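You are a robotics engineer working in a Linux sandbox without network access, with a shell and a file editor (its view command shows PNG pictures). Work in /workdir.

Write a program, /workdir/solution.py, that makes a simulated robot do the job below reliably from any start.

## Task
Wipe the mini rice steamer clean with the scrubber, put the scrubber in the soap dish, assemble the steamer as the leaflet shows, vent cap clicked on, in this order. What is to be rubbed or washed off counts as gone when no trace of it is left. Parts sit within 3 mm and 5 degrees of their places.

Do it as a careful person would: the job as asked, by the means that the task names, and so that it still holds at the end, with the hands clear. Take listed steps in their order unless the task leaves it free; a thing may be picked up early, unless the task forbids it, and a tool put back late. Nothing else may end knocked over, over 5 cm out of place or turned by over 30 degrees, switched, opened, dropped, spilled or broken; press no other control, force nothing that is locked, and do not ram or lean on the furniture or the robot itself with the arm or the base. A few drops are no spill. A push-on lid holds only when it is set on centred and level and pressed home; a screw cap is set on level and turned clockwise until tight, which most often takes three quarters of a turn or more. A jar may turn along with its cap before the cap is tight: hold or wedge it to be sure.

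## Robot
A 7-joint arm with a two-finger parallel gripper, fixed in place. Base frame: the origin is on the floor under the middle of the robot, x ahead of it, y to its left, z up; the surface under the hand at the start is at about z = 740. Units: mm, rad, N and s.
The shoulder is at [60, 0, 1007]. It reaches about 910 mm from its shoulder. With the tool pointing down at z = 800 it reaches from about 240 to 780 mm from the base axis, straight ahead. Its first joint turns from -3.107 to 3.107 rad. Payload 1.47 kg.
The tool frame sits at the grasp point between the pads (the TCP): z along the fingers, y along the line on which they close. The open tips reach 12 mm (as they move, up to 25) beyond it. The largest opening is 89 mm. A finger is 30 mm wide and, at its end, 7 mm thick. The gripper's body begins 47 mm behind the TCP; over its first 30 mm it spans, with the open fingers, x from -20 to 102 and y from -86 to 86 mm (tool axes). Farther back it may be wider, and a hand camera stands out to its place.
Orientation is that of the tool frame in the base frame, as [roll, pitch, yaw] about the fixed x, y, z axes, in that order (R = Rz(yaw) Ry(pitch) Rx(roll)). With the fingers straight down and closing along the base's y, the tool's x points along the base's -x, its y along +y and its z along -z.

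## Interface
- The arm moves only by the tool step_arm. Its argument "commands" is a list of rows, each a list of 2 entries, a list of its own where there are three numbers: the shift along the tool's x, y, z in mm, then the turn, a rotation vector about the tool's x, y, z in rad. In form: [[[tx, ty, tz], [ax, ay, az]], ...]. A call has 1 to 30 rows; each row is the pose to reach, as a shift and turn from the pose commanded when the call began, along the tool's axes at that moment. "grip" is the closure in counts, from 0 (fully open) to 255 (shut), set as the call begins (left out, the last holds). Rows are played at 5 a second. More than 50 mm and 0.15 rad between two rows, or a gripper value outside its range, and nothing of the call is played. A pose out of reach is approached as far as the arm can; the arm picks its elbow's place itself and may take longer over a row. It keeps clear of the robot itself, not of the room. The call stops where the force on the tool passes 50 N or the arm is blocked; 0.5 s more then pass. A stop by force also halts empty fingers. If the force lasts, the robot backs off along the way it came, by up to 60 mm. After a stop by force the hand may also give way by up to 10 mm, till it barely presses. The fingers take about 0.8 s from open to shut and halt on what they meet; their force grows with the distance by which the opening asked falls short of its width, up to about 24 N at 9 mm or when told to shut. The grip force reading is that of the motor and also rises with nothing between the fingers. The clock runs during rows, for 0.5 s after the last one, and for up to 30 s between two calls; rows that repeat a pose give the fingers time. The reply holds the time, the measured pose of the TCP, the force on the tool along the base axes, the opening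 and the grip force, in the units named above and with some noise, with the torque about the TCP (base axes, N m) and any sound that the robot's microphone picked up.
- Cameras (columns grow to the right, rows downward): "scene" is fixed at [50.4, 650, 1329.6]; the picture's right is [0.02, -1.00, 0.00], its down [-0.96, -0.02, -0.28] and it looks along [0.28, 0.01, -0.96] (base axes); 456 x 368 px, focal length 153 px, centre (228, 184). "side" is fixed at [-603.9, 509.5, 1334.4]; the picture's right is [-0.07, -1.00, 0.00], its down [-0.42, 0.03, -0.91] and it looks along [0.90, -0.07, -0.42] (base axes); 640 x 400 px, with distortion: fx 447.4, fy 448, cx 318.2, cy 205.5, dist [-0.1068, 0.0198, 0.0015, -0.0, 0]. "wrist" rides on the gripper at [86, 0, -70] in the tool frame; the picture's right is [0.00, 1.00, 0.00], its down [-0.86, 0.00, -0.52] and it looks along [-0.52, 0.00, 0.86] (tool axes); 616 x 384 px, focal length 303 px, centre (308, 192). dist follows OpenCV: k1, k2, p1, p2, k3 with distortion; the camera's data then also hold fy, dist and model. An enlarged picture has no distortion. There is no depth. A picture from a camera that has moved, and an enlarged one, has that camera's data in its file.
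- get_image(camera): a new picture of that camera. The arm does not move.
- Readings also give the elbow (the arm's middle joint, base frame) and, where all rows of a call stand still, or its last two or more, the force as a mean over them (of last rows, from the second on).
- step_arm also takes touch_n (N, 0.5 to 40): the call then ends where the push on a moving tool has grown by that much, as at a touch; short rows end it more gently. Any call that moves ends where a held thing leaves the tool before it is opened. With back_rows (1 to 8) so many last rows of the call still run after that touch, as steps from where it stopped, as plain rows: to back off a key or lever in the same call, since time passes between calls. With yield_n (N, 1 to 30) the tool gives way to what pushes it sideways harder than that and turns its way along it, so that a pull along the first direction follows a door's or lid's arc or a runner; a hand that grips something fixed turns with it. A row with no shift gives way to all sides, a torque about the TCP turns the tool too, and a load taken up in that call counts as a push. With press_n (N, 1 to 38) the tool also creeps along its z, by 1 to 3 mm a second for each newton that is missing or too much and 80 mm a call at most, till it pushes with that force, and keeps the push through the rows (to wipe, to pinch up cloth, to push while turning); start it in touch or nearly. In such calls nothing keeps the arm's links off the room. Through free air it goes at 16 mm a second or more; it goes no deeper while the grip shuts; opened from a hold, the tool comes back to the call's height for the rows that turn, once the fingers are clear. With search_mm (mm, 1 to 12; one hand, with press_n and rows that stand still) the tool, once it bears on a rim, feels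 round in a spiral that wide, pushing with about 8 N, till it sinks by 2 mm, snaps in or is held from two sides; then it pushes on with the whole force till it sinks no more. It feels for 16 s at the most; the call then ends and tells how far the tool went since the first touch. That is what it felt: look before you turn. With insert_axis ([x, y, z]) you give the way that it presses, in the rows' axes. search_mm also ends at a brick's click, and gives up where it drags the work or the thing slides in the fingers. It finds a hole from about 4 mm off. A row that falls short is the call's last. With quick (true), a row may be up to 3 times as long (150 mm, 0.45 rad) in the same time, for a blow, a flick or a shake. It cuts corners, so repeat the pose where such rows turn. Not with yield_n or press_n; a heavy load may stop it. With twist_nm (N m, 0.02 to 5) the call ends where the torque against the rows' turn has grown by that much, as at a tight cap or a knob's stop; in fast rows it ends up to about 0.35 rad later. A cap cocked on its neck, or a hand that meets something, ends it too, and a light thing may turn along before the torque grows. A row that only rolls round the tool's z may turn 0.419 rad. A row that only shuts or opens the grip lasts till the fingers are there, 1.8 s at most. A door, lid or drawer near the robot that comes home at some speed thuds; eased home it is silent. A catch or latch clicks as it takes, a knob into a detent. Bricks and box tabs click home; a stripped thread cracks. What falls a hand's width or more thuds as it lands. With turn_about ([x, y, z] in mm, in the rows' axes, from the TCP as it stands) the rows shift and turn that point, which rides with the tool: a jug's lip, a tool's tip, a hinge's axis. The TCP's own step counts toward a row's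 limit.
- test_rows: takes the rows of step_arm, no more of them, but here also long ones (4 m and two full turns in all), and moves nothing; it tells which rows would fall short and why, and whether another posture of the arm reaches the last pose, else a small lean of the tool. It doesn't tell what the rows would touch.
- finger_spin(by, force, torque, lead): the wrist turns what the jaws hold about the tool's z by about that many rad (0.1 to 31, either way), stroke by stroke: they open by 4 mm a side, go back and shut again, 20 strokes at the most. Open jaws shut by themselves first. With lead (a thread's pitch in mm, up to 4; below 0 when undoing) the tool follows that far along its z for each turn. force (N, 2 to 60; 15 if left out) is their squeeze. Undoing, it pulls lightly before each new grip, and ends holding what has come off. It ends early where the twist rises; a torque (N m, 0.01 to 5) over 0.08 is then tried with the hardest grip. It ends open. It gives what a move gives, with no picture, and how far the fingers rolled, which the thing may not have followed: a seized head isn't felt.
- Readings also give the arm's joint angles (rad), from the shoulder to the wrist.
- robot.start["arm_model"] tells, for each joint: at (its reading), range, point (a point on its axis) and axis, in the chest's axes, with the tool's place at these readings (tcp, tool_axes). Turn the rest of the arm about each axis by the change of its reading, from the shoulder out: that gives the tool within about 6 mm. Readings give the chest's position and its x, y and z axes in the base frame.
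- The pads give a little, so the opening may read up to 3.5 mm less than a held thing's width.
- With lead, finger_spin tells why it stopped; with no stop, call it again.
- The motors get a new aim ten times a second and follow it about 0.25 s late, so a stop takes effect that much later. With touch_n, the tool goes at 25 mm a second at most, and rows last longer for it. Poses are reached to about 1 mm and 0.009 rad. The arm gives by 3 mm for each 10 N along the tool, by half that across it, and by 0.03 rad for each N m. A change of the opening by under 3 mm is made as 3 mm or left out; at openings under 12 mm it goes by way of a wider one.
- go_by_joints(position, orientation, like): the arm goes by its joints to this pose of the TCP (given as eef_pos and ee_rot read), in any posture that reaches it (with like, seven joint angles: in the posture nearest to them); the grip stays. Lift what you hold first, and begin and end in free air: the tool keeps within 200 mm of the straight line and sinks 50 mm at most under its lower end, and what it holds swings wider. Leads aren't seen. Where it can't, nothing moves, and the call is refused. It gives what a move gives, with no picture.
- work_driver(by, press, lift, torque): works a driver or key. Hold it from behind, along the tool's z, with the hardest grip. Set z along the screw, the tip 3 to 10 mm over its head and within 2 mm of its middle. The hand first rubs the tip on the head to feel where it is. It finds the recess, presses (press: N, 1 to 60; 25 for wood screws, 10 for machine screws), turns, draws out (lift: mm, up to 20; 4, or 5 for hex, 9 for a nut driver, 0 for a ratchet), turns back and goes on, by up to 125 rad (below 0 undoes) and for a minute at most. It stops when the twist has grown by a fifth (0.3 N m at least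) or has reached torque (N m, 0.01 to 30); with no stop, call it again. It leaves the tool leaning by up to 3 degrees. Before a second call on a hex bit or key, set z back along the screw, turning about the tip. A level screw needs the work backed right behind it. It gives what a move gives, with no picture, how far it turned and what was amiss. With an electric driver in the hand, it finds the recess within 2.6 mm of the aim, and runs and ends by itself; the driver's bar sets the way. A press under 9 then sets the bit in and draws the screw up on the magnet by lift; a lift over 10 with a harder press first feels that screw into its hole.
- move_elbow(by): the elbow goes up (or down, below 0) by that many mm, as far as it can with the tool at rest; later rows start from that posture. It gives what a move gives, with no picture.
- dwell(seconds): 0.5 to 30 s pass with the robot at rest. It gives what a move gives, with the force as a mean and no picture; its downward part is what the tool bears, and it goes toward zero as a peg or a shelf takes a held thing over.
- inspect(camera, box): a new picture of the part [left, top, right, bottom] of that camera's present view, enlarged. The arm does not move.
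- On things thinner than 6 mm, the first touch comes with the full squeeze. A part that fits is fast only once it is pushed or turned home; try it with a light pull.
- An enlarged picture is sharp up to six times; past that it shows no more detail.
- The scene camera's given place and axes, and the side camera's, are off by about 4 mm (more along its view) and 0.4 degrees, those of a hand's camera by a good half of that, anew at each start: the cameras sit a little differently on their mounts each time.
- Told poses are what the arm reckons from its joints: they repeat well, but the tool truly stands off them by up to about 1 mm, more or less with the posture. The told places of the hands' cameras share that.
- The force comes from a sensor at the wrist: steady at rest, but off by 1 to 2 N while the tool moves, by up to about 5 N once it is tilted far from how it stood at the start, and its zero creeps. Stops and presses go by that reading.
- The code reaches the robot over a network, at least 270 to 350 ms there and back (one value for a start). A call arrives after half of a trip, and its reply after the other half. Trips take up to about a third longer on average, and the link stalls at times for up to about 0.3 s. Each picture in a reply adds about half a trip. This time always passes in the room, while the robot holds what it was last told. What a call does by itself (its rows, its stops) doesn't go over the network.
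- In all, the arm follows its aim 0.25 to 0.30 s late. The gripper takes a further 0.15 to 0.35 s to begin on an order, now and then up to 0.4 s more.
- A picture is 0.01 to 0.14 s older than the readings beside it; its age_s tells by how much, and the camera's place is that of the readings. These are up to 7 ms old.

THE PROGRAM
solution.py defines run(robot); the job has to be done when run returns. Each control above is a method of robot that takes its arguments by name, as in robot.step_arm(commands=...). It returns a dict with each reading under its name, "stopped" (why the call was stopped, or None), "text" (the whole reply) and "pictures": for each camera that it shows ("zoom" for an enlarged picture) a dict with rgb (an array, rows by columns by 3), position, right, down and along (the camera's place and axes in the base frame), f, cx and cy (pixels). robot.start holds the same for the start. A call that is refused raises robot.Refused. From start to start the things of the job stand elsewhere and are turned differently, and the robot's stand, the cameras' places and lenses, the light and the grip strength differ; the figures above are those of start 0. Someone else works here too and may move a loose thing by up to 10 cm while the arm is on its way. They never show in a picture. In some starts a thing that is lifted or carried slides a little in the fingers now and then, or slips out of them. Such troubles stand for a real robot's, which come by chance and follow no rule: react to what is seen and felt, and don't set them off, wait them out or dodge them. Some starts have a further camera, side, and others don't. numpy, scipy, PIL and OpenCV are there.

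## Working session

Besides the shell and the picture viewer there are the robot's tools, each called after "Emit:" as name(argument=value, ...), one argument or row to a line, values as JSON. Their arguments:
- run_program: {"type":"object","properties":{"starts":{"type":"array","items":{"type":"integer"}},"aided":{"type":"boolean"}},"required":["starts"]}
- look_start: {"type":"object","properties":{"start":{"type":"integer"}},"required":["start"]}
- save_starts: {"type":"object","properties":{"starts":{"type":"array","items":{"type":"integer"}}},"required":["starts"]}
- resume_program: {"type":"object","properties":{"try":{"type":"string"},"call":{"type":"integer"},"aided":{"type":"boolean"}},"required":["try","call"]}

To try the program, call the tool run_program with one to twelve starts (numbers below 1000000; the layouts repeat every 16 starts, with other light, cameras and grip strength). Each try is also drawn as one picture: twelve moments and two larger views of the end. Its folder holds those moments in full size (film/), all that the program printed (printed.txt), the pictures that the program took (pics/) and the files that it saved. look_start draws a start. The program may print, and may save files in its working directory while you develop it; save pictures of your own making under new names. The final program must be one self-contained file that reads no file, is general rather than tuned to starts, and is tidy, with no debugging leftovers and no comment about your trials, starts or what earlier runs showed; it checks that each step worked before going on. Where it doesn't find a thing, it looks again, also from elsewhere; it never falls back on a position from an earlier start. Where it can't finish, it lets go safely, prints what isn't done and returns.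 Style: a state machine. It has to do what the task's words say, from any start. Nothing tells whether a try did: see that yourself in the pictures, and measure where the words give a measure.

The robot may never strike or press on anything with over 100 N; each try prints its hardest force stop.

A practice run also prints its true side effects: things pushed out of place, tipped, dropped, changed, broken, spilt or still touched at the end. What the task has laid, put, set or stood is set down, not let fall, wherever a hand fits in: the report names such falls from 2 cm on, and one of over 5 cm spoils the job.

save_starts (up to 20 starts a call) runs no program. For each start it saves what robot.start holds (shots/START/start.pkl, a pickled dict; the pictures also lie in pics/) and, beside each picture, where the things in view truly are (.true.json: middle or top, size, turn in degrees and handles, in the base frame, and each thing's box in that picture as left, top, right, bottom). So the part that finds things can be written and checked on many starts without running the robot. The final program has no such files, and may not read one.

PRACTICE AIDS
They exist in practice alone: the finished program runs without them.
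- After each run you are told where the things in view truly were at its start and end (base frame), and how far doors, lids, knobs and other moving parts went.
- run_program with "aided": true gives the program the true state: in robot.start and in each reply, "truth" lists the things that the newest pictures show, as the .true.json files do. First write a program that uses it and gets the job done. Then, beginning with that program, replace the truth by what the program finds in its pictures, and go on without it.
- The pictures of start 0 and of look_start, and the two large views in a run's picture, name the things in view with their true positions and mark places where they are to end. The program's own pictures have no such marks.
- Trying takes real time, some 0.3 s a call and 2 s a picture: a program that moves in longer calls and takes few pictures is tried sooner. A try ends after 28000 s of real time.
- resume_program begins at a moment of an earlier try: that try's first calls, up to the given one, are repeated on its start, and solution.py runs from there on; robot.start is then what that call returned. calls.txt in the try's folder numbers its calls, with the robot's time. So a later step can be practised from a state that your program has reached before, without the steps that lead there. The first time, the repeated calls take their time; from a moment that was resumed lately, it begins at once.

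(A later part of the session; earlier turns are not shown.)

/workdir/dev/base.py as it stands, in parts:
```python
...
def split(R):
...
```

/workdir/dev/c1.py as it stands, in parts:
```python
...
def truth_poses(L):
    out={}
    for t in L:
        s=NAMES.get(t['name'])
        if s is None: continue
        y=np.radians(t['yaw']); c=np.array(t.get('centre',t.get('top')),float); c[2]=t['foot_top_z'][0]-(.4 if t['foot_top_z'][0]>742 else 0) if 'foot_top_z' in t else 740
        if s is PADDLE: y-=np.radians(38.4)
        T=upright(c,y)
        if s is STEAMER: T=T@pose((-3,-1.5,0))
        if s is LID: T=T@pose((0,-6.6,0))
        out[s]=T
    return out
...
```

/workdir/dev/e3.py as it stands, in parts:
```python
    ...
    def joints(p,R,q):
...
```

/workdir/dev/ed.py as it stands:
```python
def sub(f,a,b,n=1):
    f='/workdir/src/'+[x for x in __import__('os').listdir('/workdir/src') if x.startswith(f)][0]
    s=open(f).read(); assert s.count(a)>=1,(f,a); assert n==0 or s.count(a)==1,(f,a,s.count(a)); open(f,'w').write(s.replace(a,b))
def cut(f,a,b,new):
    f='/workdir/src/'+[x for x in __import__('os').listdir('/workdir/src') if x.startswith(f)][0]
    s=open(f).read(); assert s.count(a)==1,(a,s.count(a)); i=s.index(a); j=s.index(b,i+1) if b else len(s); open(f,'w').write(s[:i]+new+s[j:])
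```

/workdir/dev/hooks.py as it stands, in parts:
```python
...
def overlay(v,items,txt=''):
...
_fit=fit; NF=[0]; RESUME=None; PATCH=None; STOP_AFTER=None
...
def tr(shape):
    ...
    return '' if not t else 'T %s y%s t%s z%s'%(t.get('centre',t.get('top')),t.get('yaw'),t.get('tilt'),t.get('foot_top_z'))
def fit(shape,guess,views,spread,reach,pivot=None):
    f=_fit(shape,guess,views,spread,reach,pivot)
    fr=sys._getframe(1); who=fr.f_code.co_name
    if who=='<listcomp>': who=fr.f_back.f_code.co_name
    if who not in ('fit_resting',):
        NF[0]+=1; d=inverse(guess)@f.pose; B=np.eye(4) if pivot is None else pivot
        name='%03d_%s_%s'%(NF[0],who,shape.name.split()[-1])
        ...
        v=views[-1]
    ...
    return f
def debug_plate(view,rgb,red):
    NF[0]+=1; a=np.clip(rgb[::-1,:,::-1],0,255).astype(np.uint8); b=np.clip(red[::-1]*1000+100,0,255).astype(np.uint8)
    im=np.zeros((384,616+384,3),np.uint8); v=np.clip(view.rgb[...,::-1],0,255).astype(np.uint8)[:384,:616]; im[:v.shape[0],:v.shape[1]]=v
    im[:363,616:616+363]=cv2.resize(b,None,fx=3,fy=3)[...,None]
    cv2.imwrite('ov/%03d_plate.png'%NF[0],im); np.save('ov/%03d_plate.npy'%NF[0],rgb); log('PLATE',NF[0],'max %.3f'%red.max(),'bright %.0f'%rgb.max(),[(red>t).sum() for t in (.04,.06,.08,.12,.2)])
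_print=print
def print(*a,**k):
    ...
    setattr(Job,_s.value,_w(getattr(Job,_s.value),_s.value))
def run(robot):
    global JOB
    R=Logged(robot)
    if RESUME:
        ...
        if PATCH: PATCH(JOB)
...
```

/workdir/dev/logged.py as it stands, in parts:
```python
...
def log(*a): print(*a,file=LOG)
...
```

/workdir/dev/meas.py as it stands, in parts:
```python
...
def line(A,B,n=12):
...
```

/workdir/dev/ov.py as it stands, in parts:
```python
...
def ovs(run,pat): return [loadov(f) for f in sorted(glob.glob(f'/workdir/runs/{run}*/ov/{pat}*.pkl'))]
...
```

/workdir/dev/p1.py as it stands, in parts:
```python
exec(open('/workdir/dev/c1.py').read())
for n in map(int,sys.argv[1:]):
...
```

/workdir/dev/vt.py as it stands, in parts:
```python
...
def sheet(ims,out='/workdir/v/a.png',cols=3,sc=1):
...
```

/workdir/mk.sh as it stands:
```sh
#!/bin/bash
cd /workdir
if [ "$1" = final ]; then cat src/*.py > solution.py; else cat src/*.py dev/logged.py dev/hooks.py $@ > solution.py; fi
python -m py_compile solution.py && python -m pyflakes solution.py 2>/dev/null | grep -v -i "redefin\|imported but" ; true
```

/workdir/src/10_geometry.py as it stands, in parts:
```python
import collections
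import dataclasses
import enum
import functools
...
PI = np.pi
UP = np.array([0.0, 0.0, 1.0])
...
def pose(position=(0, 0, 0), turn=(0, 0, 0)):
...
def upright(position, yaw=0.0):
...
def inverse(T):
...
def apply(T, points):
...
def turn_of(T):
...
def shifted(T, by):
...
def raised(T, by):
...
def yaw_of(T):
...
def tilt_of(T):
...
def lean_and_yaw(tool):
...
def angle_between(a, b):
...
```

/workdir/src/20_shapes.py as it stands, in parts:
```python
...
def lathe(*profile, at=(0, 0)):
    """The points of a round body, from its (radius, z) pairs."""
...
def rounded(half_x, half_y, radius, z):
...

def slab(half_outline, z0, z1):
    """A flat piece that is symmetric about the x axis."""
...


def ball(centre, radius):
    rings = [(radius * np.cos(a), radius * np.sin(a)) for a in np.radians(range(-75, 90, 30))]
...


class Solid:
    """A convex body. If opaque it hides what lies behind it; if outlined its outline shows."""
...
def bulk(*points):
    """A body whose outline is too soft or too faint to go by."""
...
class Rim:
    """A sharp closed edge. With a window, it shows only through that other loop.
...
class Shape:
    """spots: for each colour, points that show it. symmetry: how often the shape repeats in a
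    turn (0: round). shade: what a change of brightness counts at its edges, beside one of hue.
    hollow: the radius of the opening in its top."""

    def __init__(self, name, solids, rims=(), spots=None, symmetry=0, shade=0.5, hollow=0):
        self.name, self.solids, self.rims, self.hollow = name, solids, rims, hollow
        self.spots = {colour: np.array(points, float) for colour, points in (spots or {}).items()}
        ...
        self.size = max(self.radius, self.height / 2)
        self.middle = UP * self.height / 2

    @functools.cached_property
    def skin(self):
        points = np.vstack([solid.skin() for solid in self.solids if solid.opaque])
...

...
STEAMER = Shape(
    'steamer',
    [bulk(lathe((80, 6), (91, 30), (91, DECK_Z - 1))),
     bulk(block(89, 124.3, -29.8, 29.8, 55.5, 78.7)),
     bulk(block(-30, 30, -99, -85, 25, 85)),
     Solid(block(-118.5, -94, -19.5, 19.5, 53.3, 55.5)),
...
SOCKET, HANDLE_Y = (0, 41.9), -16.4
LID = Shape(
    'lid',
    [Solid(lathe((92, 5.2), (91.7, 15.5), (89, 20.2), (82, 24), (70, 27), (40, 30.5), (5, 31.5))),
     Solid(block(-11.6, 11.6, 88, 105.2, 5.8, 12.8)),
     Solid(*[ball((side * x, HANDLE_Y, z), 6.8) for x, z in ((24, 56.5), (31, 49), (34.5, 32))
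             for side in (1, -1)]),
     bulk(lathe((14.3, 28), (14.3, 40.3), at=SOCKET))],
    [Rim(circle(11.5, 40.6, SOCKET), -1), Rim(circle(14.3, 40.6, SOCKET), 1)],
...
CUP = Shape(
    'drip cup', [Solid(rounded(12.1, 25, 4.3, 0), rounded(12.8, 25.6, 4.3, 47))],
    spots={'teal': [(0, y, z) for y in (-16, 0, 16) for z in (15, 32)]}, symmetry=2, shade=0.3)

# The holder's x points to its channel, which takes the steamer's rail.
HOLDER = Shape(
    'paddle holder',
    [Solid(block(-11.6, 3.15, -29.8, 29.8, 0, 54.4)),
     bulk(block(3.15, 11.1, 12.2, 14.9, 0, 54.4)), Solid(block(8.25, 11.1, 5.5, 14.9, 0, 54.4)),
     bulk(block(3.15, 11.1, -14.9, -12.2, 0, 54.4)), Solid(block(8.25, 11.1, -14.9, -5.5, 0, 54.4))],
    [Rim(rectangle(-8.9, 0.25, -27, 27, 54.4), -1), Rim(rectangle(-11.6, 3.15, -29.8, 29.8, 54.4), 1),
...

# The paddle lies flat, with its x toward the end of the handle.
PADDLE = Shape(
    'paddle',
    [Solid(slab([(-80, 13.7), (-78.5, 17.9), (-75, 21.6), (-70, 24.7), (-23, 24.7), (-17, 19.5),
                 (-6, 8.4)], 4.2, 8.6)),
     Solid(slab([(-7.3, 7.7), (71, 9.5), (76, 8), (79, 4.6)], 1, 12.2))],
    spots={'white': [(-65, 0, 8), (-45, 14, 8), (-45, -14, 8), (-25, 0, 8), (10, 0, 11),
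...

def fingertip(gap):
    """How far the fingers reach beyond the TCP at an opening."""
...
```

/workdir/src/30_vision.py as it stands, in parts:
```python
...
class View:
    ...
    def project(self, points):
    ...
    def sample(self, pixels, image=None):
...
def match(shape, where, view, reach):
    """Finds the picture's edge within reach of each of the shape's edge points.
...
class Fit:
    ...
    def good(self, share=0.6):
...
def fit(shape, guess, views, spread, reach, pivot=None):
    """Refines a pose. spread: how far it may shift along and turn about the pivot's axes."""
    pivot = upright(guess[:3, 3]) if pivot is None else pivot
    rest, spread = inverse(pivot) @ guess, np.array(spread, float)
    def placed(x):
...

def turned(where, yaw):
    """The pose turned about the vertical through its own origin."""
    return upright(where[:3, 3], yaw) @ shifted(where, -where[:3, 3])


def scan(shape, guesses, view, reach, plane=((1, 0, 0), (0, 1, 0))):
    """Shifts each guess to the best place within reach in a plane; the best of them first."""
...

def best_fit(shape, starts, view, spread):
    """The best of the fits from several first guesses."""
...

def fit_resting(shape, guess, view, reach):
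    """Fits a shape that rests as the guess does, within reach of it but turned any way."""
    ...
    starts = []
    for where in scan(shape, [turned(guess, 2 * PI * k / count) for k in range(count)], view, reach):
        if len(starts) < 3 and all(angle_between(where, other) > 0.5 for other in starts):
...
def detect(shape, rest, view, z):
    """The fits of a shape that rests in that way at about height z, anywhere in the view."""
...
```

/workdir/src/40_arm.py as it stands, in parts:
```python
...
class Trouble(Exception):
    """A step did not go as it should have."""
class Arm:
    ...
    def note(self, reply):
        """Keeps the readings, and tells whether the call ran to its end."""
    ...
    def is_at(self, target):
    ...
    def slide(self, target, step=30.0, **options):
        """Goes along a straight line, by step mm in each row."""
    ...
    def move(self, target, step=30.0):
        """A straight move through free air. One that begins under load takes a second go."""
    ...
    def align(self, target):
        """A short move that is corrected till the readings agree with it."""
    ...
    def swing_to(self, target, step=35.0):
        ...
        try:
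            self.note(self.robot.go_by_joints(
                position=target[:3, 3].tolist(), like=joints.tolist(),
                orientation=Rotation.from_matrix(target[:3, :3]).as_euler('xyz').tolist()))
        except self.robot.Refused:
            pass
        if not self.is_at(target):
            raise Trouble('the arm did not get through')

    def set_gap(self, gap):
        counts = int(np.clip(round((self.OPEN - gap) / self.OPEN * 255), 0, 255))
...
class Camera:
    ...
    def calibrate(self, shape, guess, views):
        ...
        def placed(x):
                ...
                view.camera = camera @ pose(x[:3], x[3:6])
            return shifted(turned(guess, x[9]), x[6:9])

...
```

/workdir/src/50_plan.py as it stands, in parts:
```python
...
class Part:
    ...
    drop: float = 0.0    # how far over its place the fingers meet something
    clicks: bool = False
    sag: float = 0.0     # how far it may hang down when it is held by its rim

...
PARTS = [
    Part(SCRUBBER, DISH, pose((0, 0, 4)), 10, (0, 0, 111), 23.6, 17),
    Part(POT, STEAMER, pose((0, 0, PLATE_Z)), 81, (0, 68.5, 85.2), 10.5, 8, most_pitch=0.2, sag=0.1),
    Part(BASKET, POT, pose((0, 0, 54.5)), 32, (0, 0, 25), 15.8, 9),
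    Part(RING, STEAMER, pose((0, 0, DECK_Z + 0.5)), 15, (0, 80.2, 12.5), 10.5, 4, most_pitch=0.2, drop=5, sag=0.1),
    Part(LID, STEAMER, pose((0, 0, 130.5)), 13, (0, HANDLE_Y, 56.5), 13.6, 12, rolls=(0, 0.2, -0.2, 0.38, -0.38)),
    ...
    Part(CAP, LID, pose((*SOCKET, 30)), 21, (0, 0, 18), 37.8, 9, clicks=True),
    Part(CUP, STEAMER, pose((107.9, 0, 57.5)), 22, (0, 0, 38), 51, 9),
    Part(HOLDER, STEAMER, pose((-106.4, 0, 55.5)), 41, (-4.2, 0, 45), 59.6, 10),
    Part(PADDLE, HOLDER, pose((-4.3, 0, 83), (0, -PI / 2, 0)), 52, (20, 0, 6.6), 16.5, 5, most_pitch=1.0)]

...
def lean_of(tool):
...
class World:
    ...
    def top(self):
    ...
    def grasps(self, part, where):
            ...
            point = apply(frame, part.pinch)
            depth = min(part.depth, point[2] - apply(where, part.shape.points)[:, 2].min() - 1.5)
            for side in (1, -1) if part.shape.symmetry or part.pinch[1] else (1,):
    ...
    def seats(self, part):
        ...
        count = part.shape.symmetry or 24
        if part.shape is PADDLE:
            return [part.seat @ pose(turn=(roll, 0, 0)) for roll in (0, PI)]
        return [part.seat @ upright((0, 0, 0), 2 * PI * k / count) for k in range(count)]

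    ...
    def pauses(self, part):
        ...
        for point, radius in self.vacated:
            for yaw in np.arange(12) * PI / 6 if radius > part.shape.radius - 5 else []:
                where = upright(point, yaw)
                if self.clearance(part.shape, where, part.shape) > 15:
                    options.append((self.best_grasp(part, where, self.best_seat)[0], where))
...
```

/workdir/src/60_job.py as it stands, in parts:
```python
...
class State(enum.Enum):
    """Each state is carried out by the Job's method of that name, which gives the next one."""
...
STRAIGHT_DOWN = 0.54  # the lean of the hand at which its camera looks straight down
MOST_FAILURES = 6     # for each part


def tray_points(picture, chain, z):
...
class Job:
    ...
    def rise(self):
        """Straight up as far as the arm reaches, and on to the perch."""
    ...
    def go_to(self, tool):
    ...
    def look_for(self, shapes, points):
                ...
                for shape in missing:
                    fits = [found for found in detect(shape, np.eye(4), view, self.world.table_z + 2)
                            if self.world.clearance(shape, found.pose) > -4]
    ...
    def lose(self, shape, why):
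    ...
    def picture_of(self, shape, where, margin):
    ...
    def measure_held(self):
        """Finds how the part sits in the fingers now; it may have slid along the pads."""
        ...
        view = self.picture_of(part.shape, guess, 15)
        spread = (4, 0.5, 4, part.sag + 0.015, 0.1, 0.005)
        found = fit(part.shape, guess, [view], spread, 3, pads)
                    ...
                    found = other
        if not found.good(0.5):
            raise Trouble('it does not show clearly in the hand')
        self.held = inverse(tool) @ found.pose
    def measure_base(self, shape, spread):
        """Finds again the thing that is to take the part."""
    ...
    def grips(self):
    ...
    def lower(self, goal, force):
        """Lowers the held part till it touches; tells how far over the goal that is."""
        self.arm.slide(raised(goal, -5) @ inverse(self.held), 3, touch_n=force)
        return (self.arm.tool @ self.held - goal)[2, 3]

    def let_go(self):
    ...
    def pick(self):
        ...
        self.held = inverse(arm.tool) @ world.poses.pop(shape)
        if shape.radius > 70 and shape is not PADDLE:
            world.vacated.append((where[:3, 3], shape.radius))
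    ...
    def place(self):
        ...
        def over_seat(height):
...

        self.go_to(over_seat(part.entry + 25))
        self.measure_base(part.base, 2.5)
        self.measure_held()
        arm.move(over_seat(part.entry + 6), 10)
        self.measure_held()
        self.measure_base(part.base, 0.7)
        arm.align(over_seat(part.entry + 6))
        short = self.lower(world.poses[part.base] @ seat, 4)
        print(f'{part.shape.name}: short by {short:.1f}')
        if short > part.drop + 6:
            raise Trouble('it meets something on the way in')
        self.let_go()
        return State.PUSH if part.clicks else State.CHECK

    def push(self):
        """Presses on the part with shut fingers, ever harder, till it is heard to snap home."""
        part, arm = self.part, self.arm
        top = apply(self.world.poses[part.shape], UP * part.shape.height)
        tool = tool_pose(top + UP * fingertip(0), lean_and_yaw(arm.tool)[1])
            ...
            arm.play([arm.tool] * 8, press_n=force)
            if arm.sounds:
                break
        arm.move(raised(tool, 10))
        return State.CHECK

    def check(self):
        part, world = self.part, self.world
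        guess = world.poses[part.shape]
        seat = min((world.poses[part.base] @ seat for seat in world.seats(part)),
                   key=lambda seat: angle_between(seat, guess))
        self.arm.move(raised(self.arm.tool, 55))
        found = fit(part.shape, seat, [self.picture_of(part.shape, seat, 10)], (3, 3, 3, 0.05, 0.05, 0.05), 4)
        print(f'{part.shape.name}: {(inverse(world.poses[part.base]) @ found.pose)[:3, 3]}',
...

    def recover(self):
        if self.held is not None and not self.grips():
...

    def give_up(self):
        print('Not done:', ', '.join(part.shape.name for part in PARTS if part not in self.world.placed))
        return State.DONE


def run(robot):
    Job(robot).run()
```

View /workdir/v/a.png

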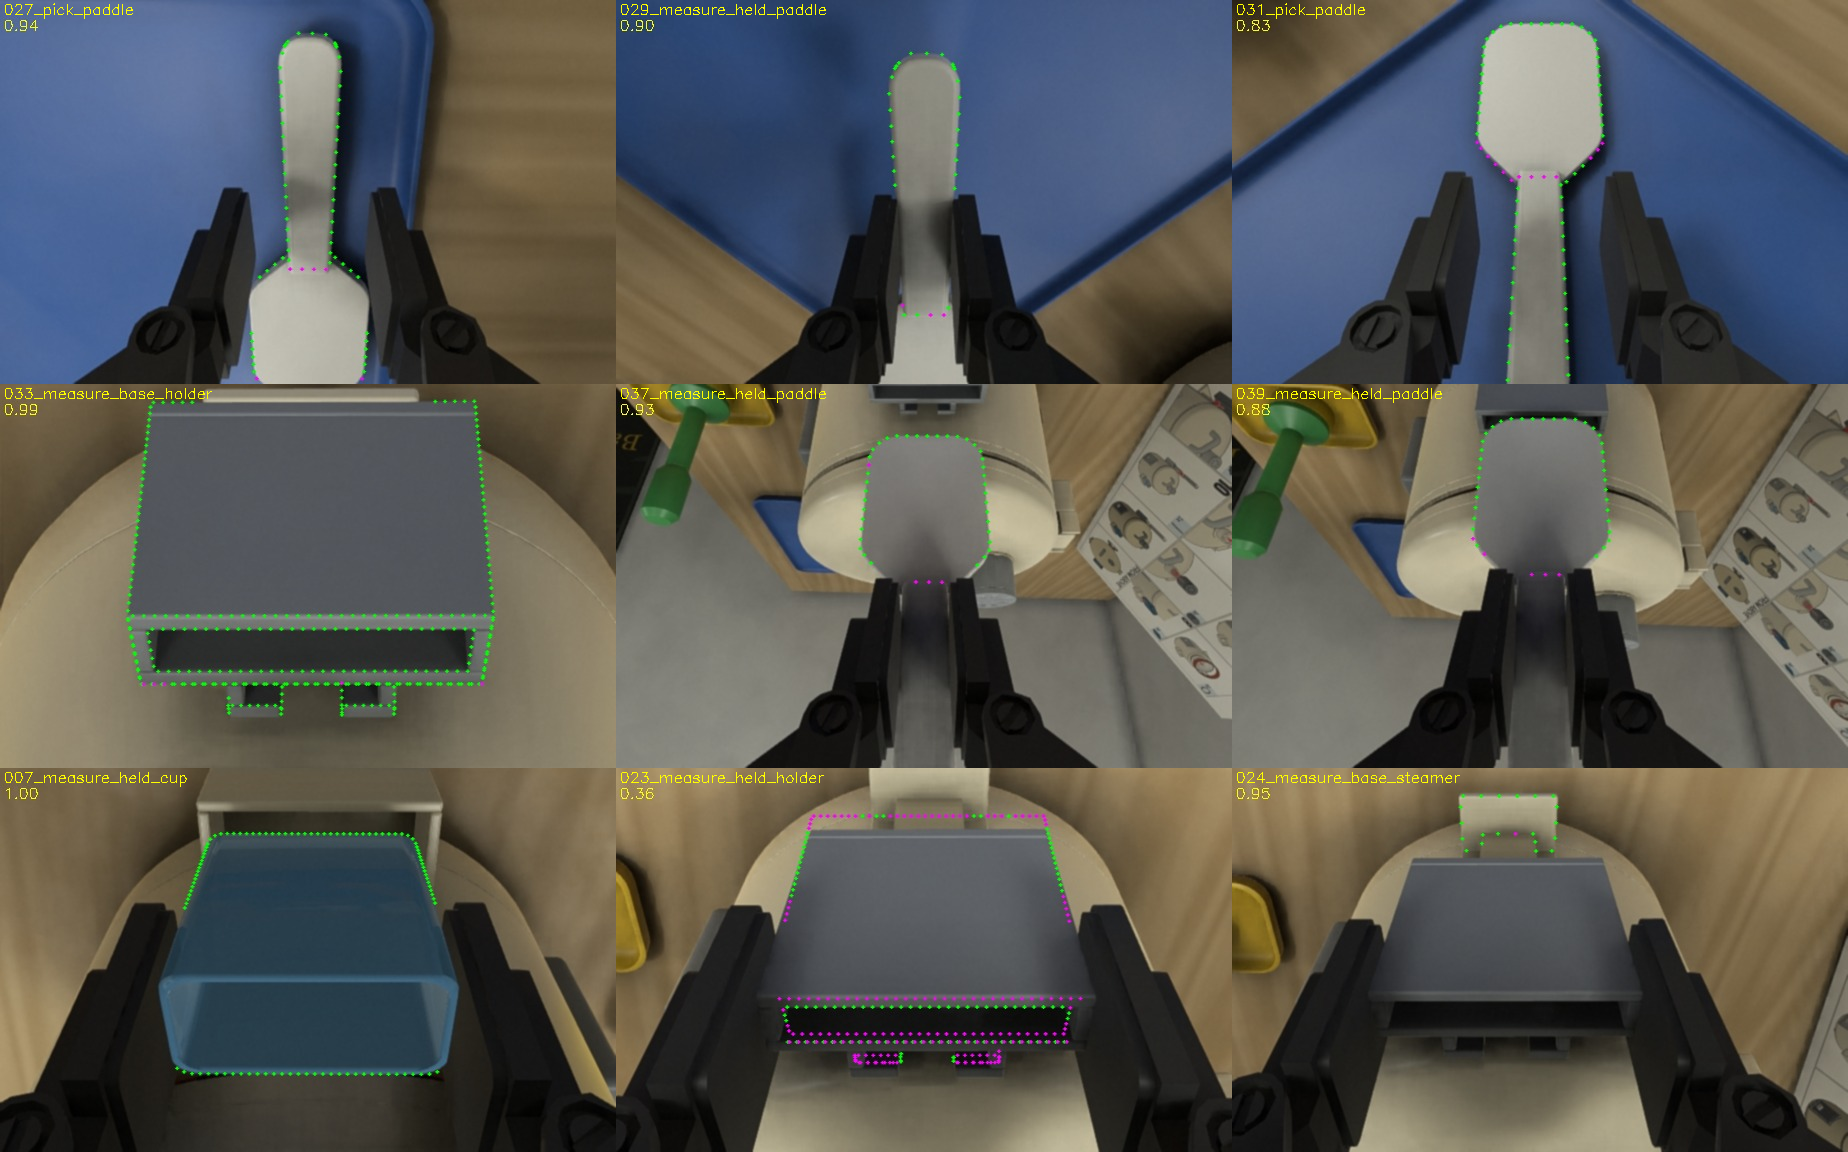

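```bash
cd /workdir && cat > /tmp/t.py <<'EOF'
exec(open('/workdir/dev/ov.py').read())
import re
T={}
for l in open('/workdir/runs/013_start0/log.txt'):
    m=re.match(r'FIT (\S+) .* T \[(.*?)\] y\S+ t(\S+) z(.*)',l)
    if m: T[m[1]]=(np.array(eval(m[2])),m[3],m[4].strip())
first=None
for v,d in ovs('013','0*measure_held_paddle')[1:]:
    tool=d['tool']; c=T[v.name][0]
    if first is None: first=inverse(tool)@d['guess']; print('nominal centre in tool',apply(first,(0,0,6.5)),'axis',first[:3,0],'lean',np.degrees(lean_of(tool)))
    H=inverse(tool)@d['pose']
    nom=tool@first
    print(v.name[:3],'truth in tool',apply(inverse(tool),c),'tilt',T[v.name][1],'nominal tilt %.1f'%np.degrees(np.arccos(nom[2,0])),'fit',apply(H,(0,0,6.5)),'tip',apply(H,(-80,0,6.5)),'pitch %.1f'%np.degrees(turn_of(H@inverse(first))[1]))
v,d=ovs('013','039')[0]
for sp in (0.1,0.003):
  g=d['tool']@first
  for s in scan(PADDLE,[g],v,13,d['tool'][:3,[0,2]].T):
    f=fit(PADDLE,s,[v],(4,.5,4,.015,sp,.005),3,d['pivot']); H=inverse(d['tool'])@f.pose
    print(sp,f.share,apply(H,(0,0,6.5)),'tip',apply(H,(-80,0,6.5)),'pitch %.1f'%np.degrees(turn_of(H@inverse(first))[1]))
EOF
OMP_NUM_THREADS=1 python /tmp/t.py
```

```text
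nominal centre in tool [-1.63 -0.32 36.9 ] axis [-0.56 -0.01 -0.83] lean 33.690472996534965
034 truth in tool [-6.19 -0.1  31.53] tilt 1 nominal tilt 0.2 fit [-2.58 -0.36 40.01] tip [ 44.75   0.04 104.51] pitch 2.5
035 truth in tool [-6.19 -0.1  31.53] tilt 1 nominal tilt 0.2 fit [-6.96 -0.25 30.51] tip [36.73 -0.09 97.52] pitch -0.7
036 truth in tool [-6.19 -0.1  31.53] tilt 1 nominal tilt 0.2 fit [-10.44  -0.3   30.92] tip [37.54 -0.14 94.94] pitch 3.1
037 truth in tool [-6.19 -0.1  31.53] tilt 1 nominal tilt 0.2 fit [-3.55 -0.3  30.52] tip [ 35.91  -0.07 100.11] pitch -4.2
038 truth in tool [-6.19 -0.1  31.53] tilt 1 nominal tilt 0.2 fit [-6.18 -0.23 30.29] tip [36.61 -0.09 97.88] pitch -1.5
039 truth in tool [-6.94 -0.15 31.28] tilt 3 nominal tilt 4.3 fit [-3.71 -0.22 29.89] tip [36.48 -0.13 99.06] pitch -3.6
042 truth in tool [-5.89  0.33 31.29] tilt 3 nominal tilt 3.4 fit [-4.34 -0.15 30.81] tip [36.07 -0.18 99.84] pitch -3.4
043 truth in tool [-5.65 -0.2  31.47] tilt 3 nominal tilt 3.7 fit [-4.22 -0.09 30.18] tip [36.52 -0.13 99.02] pitch -3.2
046 truth in tool [-6.09  0.5  31.56] tilt 2 nominal tilt 3.1 fit [-4.61 -0.07 30.77] tip [36.16 -0.23 99.61] pitch -3.2
047 truth in tool [-6.38  0.17 31.84] tilt 2 nominal tilt 3.1 fit [-4.12 -0.03 30.21] tip [36.53 -0.21 99.11] pitch -3.3
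050 truth in tool [-6.26 -0.15 31.58] tilt 2 nominal tilt 3.3 fit [-4.57 -0.01 30.83] tip [36.11 -0.33 99.71] pitch -3.2
051 truth in tool [-5.97 -0.2  31.64] tilt 2 nominal tilt 3.3 fit [-4.4   0.03 30.11] tip [36.53 -0.29 98.84] pitch -3.0
054 truth in tool [-6.14  0.61 31.58] tilt 2 nominal tilt 2.9 fit [-4.55  0.02 30.9 ] tip [36.07 -0.36 99.82] pitch -3.3
055 truth in tool [-6.42 -0.72 31.33] tilt 2 nominal tilt 3.2 fit [-4.43  0.02 30.29] tip [36.45 -0.34 99.06] pitch -3.1
058 truth in tool [-5.79 -0.81 31.17] tilt 2 nominal tilt 3.0 fit [-4.53  0.02 30.86] tip [36.08 -0.35 99.79] pitch -3.3
059 truth in tool [-6.04  0.08 31.09] tilt 2 nominal tilt 3.0 fit [-4.29  0.05 30.17] tip [36.46 -0.34 99.01] pitch -3.2
062 truth in tool [-5.5  -0.02 31.02] tilt 2 nominal tilt 3.2 fit [-4.57  0.01 30.84] tip [36.08 -0.36 99.74] pitch -3.3
063 truth in tool [-6.68 -0.35 31.95] tilt 2 nominal tilt 3.3 fit [-4.21  0.04 30.17] tip [36.44 -0.36 99.07] pitch -3.2
0.1 0.8536585365853658 [-6.44 -0.23 30.47] tip [36.95 -0.06 97.68] pitch -0.9
0.003 0.8536585365853658 [-7.4  -0.15 30.93] tip [37.09 -0.   97.42] pitch -0.0
```

```bash
cd /workdir && cat > /tmp/t.py <<'EOF'
exec(open('/workdir/dev/ov.py').read())
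ims=[]
for v,d in ovs('013','026')+ovs('013','030')+ovs('013','031'):
    P=d['pose']; gx=np.arange(-90,90,.2); gy=np.arange(-32,32,.2)
    G=np.stack(np.meshgrid(gx,gy,[8.0]),-1)[:,:,0]; G[...,2]=np.where(G[...,0]>-7,10,7)
    im=np.clip(v.sample(v.project(apply(P,G))[0])[...,::-1],0,255).astype(np.uint8).copy()
    for s in PADDLE.solids:
        h=cv2.convexHull(((s.points[:,:2]-[-90,-32])*5).astype(np.int32)); cv2.polylines(im,[h],True,(0,0,255),1)
    for x in range(-80,81,10): cv2.putText(im,str(x),((x+90)*5-8,12),0,.35,(0,255,255),1); cv2.line(im,((x+90)*5,14),((x+90)*5,22),(0,255,255))
    ims.append(im)
sheet(ims,cols=1)
EOF
rm -f v/a.png; OMP_NUM_THREADS=1 python /tmp/t.py
```

```text
(no output)
```

View /workdir/v/a.png

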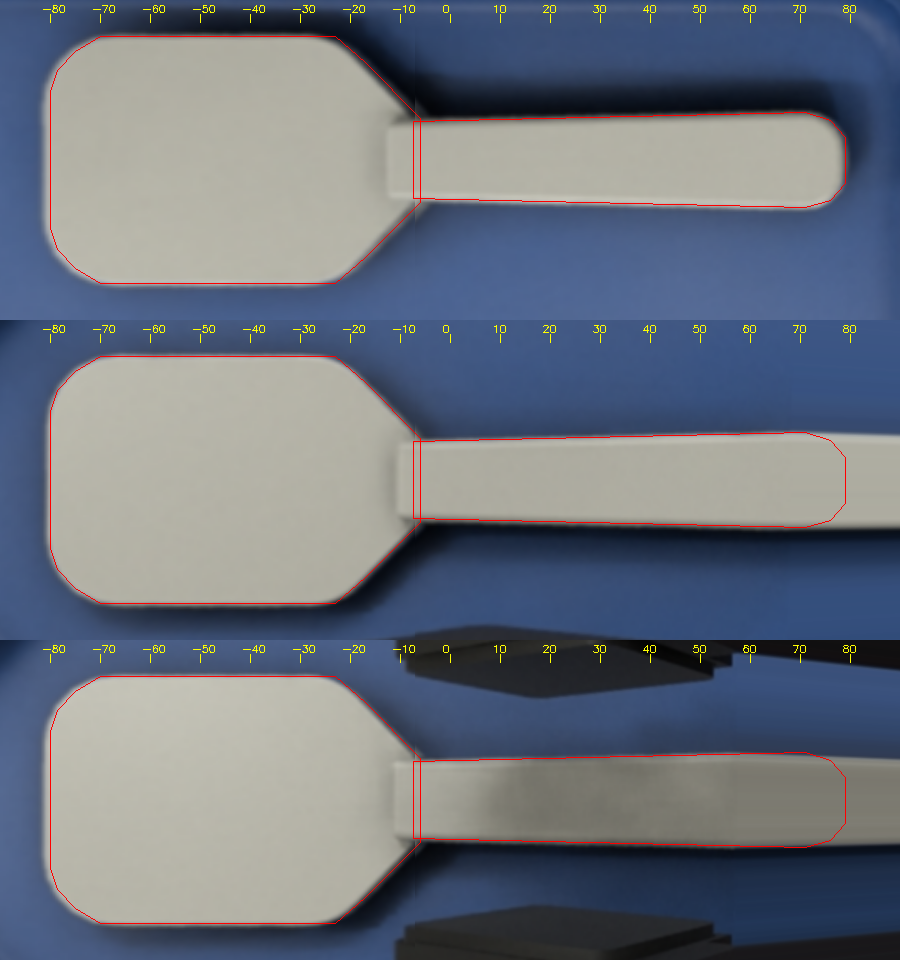

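```bash
cd /workdir && python - <<'EOF'
exec(open('/workdir/dev/ed.py').read())
cut('20',"def slab(","def ball(",'''def slab(half_outline, thickness):
    """A flat upright piece, from the (y, z) pairs of half of its outline."""
    return np.array([[x * thickness / 2, side * y, z] for y, z in half_outline
                     for side in (1, -1) for x in (1, -1)])


''')
cut('20',"# The paddle lies flat","def fingertip(",'''# The paddle stands on the tip of its blade, as it does in the holder.
PADDLE = Shape(
    'paddle',
    [Solid(slab([(13.7, -0.3), (17.9, 1.2), (21.6, 4.7), (24.7, 10), (24.7, 56), (23, 59), (8, 74)], 4.4)),
     Solid(slab([(7.6, 69.5), (9.5, 151), (8, 156), (4.6, 159)], 11.2))],
    spots={'white': [(0, 0, 15), (0, 14, 35), (0, -14, 35)] + [(0, 0, z) for z in (55, 90, 120, 148)]},
    symmetry=2, rests=[PI / 2])


''')
sub('20','''    hollow: the radius of the opening in its top."""

    def __init__(self, name, solids, rims=(), spots=None, symmetry=0, shade=0.5, hollow=0):
''','''    hollow: the radius of the opening in its top. rests: the turns about its y with which it
    can rest on the table, the usual one first."""

    def __init__(self, name, solids, rims=(), spots=None, symmetry=0, shade=0.5, hollow=0, rests=(0,)):
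''')
sub('20','''        self.middle = UP * self.height / 2
''','''        self.middle = UP * self.height / 2
        self.rests = [pose(turn=(0, angle, 0)) @ pose(-self.middle) for angle in rests]
        self.rests = [raised(rest, -apply(rest, self.points)[:, 2].min()) for rest in self.rests]
''')
sub('20',"""rounded(12.8, 25.6, 4.3, 47))],
""","""rounded(12.8, 25.6, 4.3, 47))],
    [Rim(rounded(12.8, 25.6, 4.3, 47))],
""")
sub('20',"     bulk(lathe((14.3, 28), (14.3, 40.3), at=SOCKET))],","     bulk(lathe((14.3, 28), (14.3, 40.3), at=SOCKET))],")
sub('30','''def turned(where, yaw):
    """The pose turned about the vertical through its own origin."""
    return upright(where[:3, 3], yaw) @ shifted(where, -where[:3, 3])
''','''def turned(shape, where, yaw):
    """The pose turned about the vertical through the shape's middle."""
    middle = apply(where, shape.middle)
    return upright(middle, yaw) @ shifted(where, -middle)
''')
sub('30',"turned(guess, 2 * PI","turned(shape, guess, 2 * PI")
sub('40',"turned(guess, x[9])","turned(shape, guess, x[9])")
sub('30',"pivot = upright(guess[:3, 3]) if","pivot = upright(apply(guess, shape.middle)) if")
sub('50',"Part(PADDLE, HOLDER, pose((-4.3, 0, 83), (0, -PI / 2, 0)), 52, (20, 0, 6.6), 16.5, 5, most_pitch=1.0)]","Part(PADDLE, HOLDER, pose((-4.3, 0, 3)), 52, (0, 0, 100), 17.5, 4.5, most_pitch=1.0)]")
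sub('50',"Part(CUP, STEAMER, pose((107.9, 0, 57.5)), 22,","Part(CUP, STEAMER, pose((107.9, 0, 60.4)), 19,")
sub('50',"pose((0, 0, 4)), 10, (0, 0, 111), 23.6, 17)","pose((0, 0, 4)), 10, (0, 0, 111), 23.6, 17, play=9)")
sub('50',"    clicks: bool = False\n","    play: float = 3.0    # how far from its place it may end\n    clicks: bool = False\n")
sub('50','''        if part.shape is PADDLE:
            return [part.seat @ pose(turn=(roll, 0, 0)) for roll in (0, PI)]
''','')
sub('50',"where = upright(point, yaw)\n","where = upright(point, yaw) @ part.shape.rests[0]\n")
sub('50',"if radius > part.shape.radius - 5 else","if radius > part.shape.size - 7 else")
sub('50',"depth = min(part.depth, point[2] - apply(where, part.shape.points)[:, 2].min() - 1.5)","depth = min(part.depth, point[2] - apply(where, part.shape.points)[:, 2].min() - 1)")
sub('40',"""            return
        try:
            self.note(self.robot.go_by_joints(
                position=target[:3, 3].tolist(), like=joints.tolist(),
                orientation=Rotation.from_matrix(target[:3, :3]).as_euler('xyz').tolist()))
        except self.robot.Refused:
            pass
        if not self.is_at(target):
""","""            return
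        if not self.stopped:
            with contextlib.suppress(self.robot.Refused):
                self.note(self.robot.go_by_joints(
                    position=target[:3, 3].tolist(), like=joints.tolist(),
                    orientation=Rotation.from_matrix(target[:3, :3]).as_euler('xyz').tolist()))
        if self.stopped or not self.is_at(target):
""")
sub('10',"import collections\n","import collections\nimport contextlib\n")
sub('60',"detect(shape, np.eye(4), view,","detect(shape, shape.rests[0], view,")
sub('60',"if shape.radius > 70 and shape is not PADDLE:","if shape.radius > 70:")
cut('60',"        spread = (4, 0.5, 4, part.sag","        if not found.good(0.5):\n            raise Trouble('it does not show clearly in",'''        found = None
        for pitches in [0], np.arange(-5, 6) * 0.06:  # a turn in the fingers has to show clearly
            guesses = [pads @ pose(turn=(sag, pitch, 0)) @ inverse(pads) @ guess
                       for sag in {0, part.sag, -part.sag} for pitch in pitches]
            spread = (4, 0.5, 4, part.sag + 0.005, 0.1 if any(pitches) else 0.003, 0.003)
            other = best_fit(part.shape, [guess] + scan(part.shape, guesses, view, 14, tool[:3, [0, 2]].T)[:3],
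                             view, spread, pads)
            if found is None or other.good(found.share + 0.12):
                found = other
            if found.good(0.85):
                break
''')
cut('30',"def best_fit(","def fit_resting(",'''def best_fit(shape, starts, view, spread, pivot=None):
    """The best of the fits from several first guesses."""
    fits = [fit(shape, where, [view], spread, 3, pivot) for where in starts]
    if not any(found.good(0.85) for found in fits):
        fits += [fit(shape, found.pose, [view], spread, 7, pivot) for found in fits]
    return max(fits, key=lambda found: (found.share - 0.3) * found.count ** 0.5)


''')
cut('60',"        self.go_to(over_seat(part.entry + 25))","    def push(",'''        self.go_to(over_seat(part.entry + 25))
        self.measure_base(part.base, 2.5)
        self.measure_held()
        arm.move(over_seat(part.entry + 6), 10)
        for nudge in NUDGES:
            self.measure_held()
            self.measure_base(part.base, 0.7)
            aside = apply(upright((0, 0, 0), lean_and_yaw(arm.tool)[1]), (*nudge, 0))
            arm.align(shifted(over_seat(part.entry + 6), aside))
            short = self.lower(shifted(world.poses[part.base] @ seat, aside), 4)
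            print(f'{part.shape.name}: short by {short:.1f}')
            if -4 < short < part.drop + 4:
                self.let_go()
                return State.PUSH if part.clicks else State.CHECK
            arm.move(raised(arm.tool, max(part.entry + 6 - short, 3)), 10)
        raise Trouble('it does not go into its place')

''')
sub('60',"MOST_FAILURES = 6     # for each part\n","MOST_FAILURES = 6     # for each part\nNUDGES = [(0, 0), (0, 0), (2.5, 0), (-2.5, 0), (0, 2), (0, -2)]  # for a part that does not go in\n")
sub('60','''        self.arm.slide(raised(goal, -5) @ inverse(self.held), 3, touch_n=force)
        return''','''        self.arm.slide(raised(goal, -6) @ inverse(self.held), 3, touch_n=force)
        if not self.grips():
            raise Trouble('it has slipped out of the fingers')
        return''')
sub('60','''            if arm.sounds:
                break
        arm.move(raised(tool, 10))
        return State.CHECK
''','''            if arm.sounds:
                arm.move(raised(tool, 10))
                return State.CHECK
        raise Trouble('it does not click')
''')
cut('60',"        found = fit(part.shape, seat, [self.picture_of(part.shape, seat, 10)]","    def recover(",'''        found = fit(shape, seat, [self.picture_of(shape, seat, 10)],
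                    (2, 2, 2, 0.03, 0.03, 0.03 * bool(shape.symmetry)), 4)
        away = np.linalg.norm(apply(found.pose, shape.middle) - apply(seat, shape.middle))
        print(f'{part.shape.name}: {away:.1f}', (inverse(world.poses[part.base]) @ found.pose)[:3, 3].round(1),
              np.degrees(turn_of(inverse(seat) @ found.pose)).round(1), round(found.share, 2))
        if not part.clicks:  # its click has shown it to be home
            if not found.good():
                self.lose(shape, 'is not to be seen in its place')
            if away > part.play or angle_between(seat, found.pose) > 0.085:
                world.poses[shape] = found.pose
                raise Trouble('it does not sit right')
        world.poses[shape] = shifted(seat, apply(found.pose, shape.middle) - apply(seat, shape.middle))
        world.placed.append(part)
        return State.CHOOSE

''')
sub('60','''        part, world = self.part, self.world
        guess = world.poses[part.shape]
''','''        part, world, shape = self.part, self.world, self.part.shape
        guess = world.poses[shape]
''')
cut('60',"    def give_up(self):","def run(robot)",'''    def give_up(self):
        """Puts back what is in the hand, and draws the hand clear."""
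        with contextlib.suppress(Trouble, self.robot.Refused):
            if self.held is not None and self.grips():
                self.go_to(raised(self.origin, 25) @ inverse(self.held))
                self.lower(raised(self.origin, -10), 3)
        with contextlib.suppress(Trouble, self.robot.Refused):
            self.arm.set_gap(self.arm.gap + 12)
            self.held = None
            self.rise()
        left = [f'placing the {part.shape.name}' for part in PARTS if part not in self.world.placed]
        print('Not done:', ', '.join(['wiping the steamer'] * (not self.clean) + left))
        return State.DONE


''')
s=open('/workdir/dev/hooks.py').read()
a=s.index("def fit(shape"); b=s.index("def debug_plate")
s=s[:a]+'''def record(who,shape,guess,views,f,spread,reach,pivot):
    NF[0]+=1; d=inverse(guess)@f.pose; B=np.eye(4) if pivot is None else pivot
    name='%03d_%s_%s'%(NF[0],who,shape.name.split()[-1]); m=apply(f.pose,shape.middle)
    log('FIT',name,'%.2f n%d'%(f.share,f.count),m.round(1),'y%.1f t%.1f'%(np.degrees(yaw_of(f.pose)),np.degrees(tilt_of(f.pose))),'d',(B[:3,:3].T@(m-apply(guess,shape.middle))).round(1),np.degrees(B[:3,:3].T@guess[:3,:3]@turn_of(d)).round(1),tr(shape))
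    cv2.imwrite('ov/'+name+'.jpg',overlay(views[-1],[(shape,f.pose)],'%.2f'%f.share),[1,92])
    v=views[-1]
    pickle.dump(dict(rgb=cv2.imencode('.png',np.clip(v.rgb,0,255).astype(np.uint8))[1],f=v.focal,c=v.centre,cam=v.camera,screens=[(s.name,w) for s,w in v.screens],shape=shape.name,guess=guess,pose=f.pose,spread=spread,reach=reach,pivot=pivot,gap=JOB.arm.gap,tool=JOB.arm.tool),open('ov/'+name+'.pkl','wb'))
def fit(shape,guess,views,spread,reach,pivot=None):
    f=_fit(shape,guess,views,spread,reach,pivot); who=sys._getframe(1).f_code.co_name
    if who not in ('best_fit','<listcomp>'): record(who,shape,guess,views,f,spread,reach,pivot)
    return f
_best_fit=best_fit
def best_fit(shape,starts,view,spread,pivot=None):
    f=_best_fit(shape,starts,view,spread,pivot); who=sys._getframe(1).f_code.co_name
    if who!='fit_resting': record(who,shape,starts[0],[view],f,spread,3,pivot)
    return f
'''+s[b:]
s=s.replace("b=np.clip(red[::-1]*1000+100","b=np.clip(red[::-1]*1500+100").replace("[(red>t).sum() for t in (.04,.06,.08,.12,.2)]","[int((red>t).sum()) for t in (.02,.03,.04,.05,.08)]")
open('/workdir/dev/hooks.py','w').write(s)
s=open('/workdir/dev/c1.py').read()
s=s.replace("        if s is LID:","        if s is PADDLE: T=T@s.rests[0]\n        if s is LID:")
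open('/workdir/dev/c1.py','w').write(s)
EOF
./mk.sh; OMP_NUM_THREADS=1 python dev/p1.py 0 1 10 2>&1 | cut -c1-600
```

```text
0 rubber 0.6/0.6 l18 q-9/-105 t1; pot 0.0/0.9 l0 q0/-1 t1; basket 0.0/0.0 l0 q0/5 t0; g ring 0.0/1.5 l0 q-6/-2 t1; lid 0.6/0.6 l18 q6/110 t0; valve 0.1/1.2 l9 q-1/6 t1; nt cap 0.0/0.4 l0 q0/-9 t1; ip cup 0.1/1.4 l0 q75/85 t0; holder 0.4/0.8 l0 q-116/-73 t0; paddle[inf pause l9] 4.2/1.6 l56 q144/-56 t5
1 rubber 0.0/0.1 l0 q-12/-58 t0; pot 0.0/0.9 l0 q1/0 t1; basket 0.0/0.0 l0 q-2/-5 t0; g ring 0.0/1.5 l0 q0/5 t1; lid 0.0/0.2 l0 q17/99 t0; valve 0.0/1.1 l0 q16/-6 t1; nt cap 0.0/0.4 l0 q0/-6 t1; ip cup 0.3/1.4 l0 q-42/84 t0; holder 0.7/0.7 l0 q-95/-66 t0; paddle[inf pause l0] 3.2/2.1 l48 q152/-38 t6
10 rubber 0.2/0.1 l0 q-18/-90 t1; pot 0.0/0.9 l0 q5/7 t1; basket 0.0/0.0 l0 q-5/0 t0; g ring 0.0/1.5 l0 q5/-6 t1; lid 0.1/0.1 l9 q11/15 t0; valve 0.0/1.0 l0 q5/3 t1; nt cap 0.0/0.4 l0 q-4/3 t1; ip cup 0.1/2.0 l0 q86/11 t0; holder 0.5/1.1 l0 q-108/-161 t0; paddle[inf pause l0] 2.1/3.3 l40 q-110/-53 t5
```

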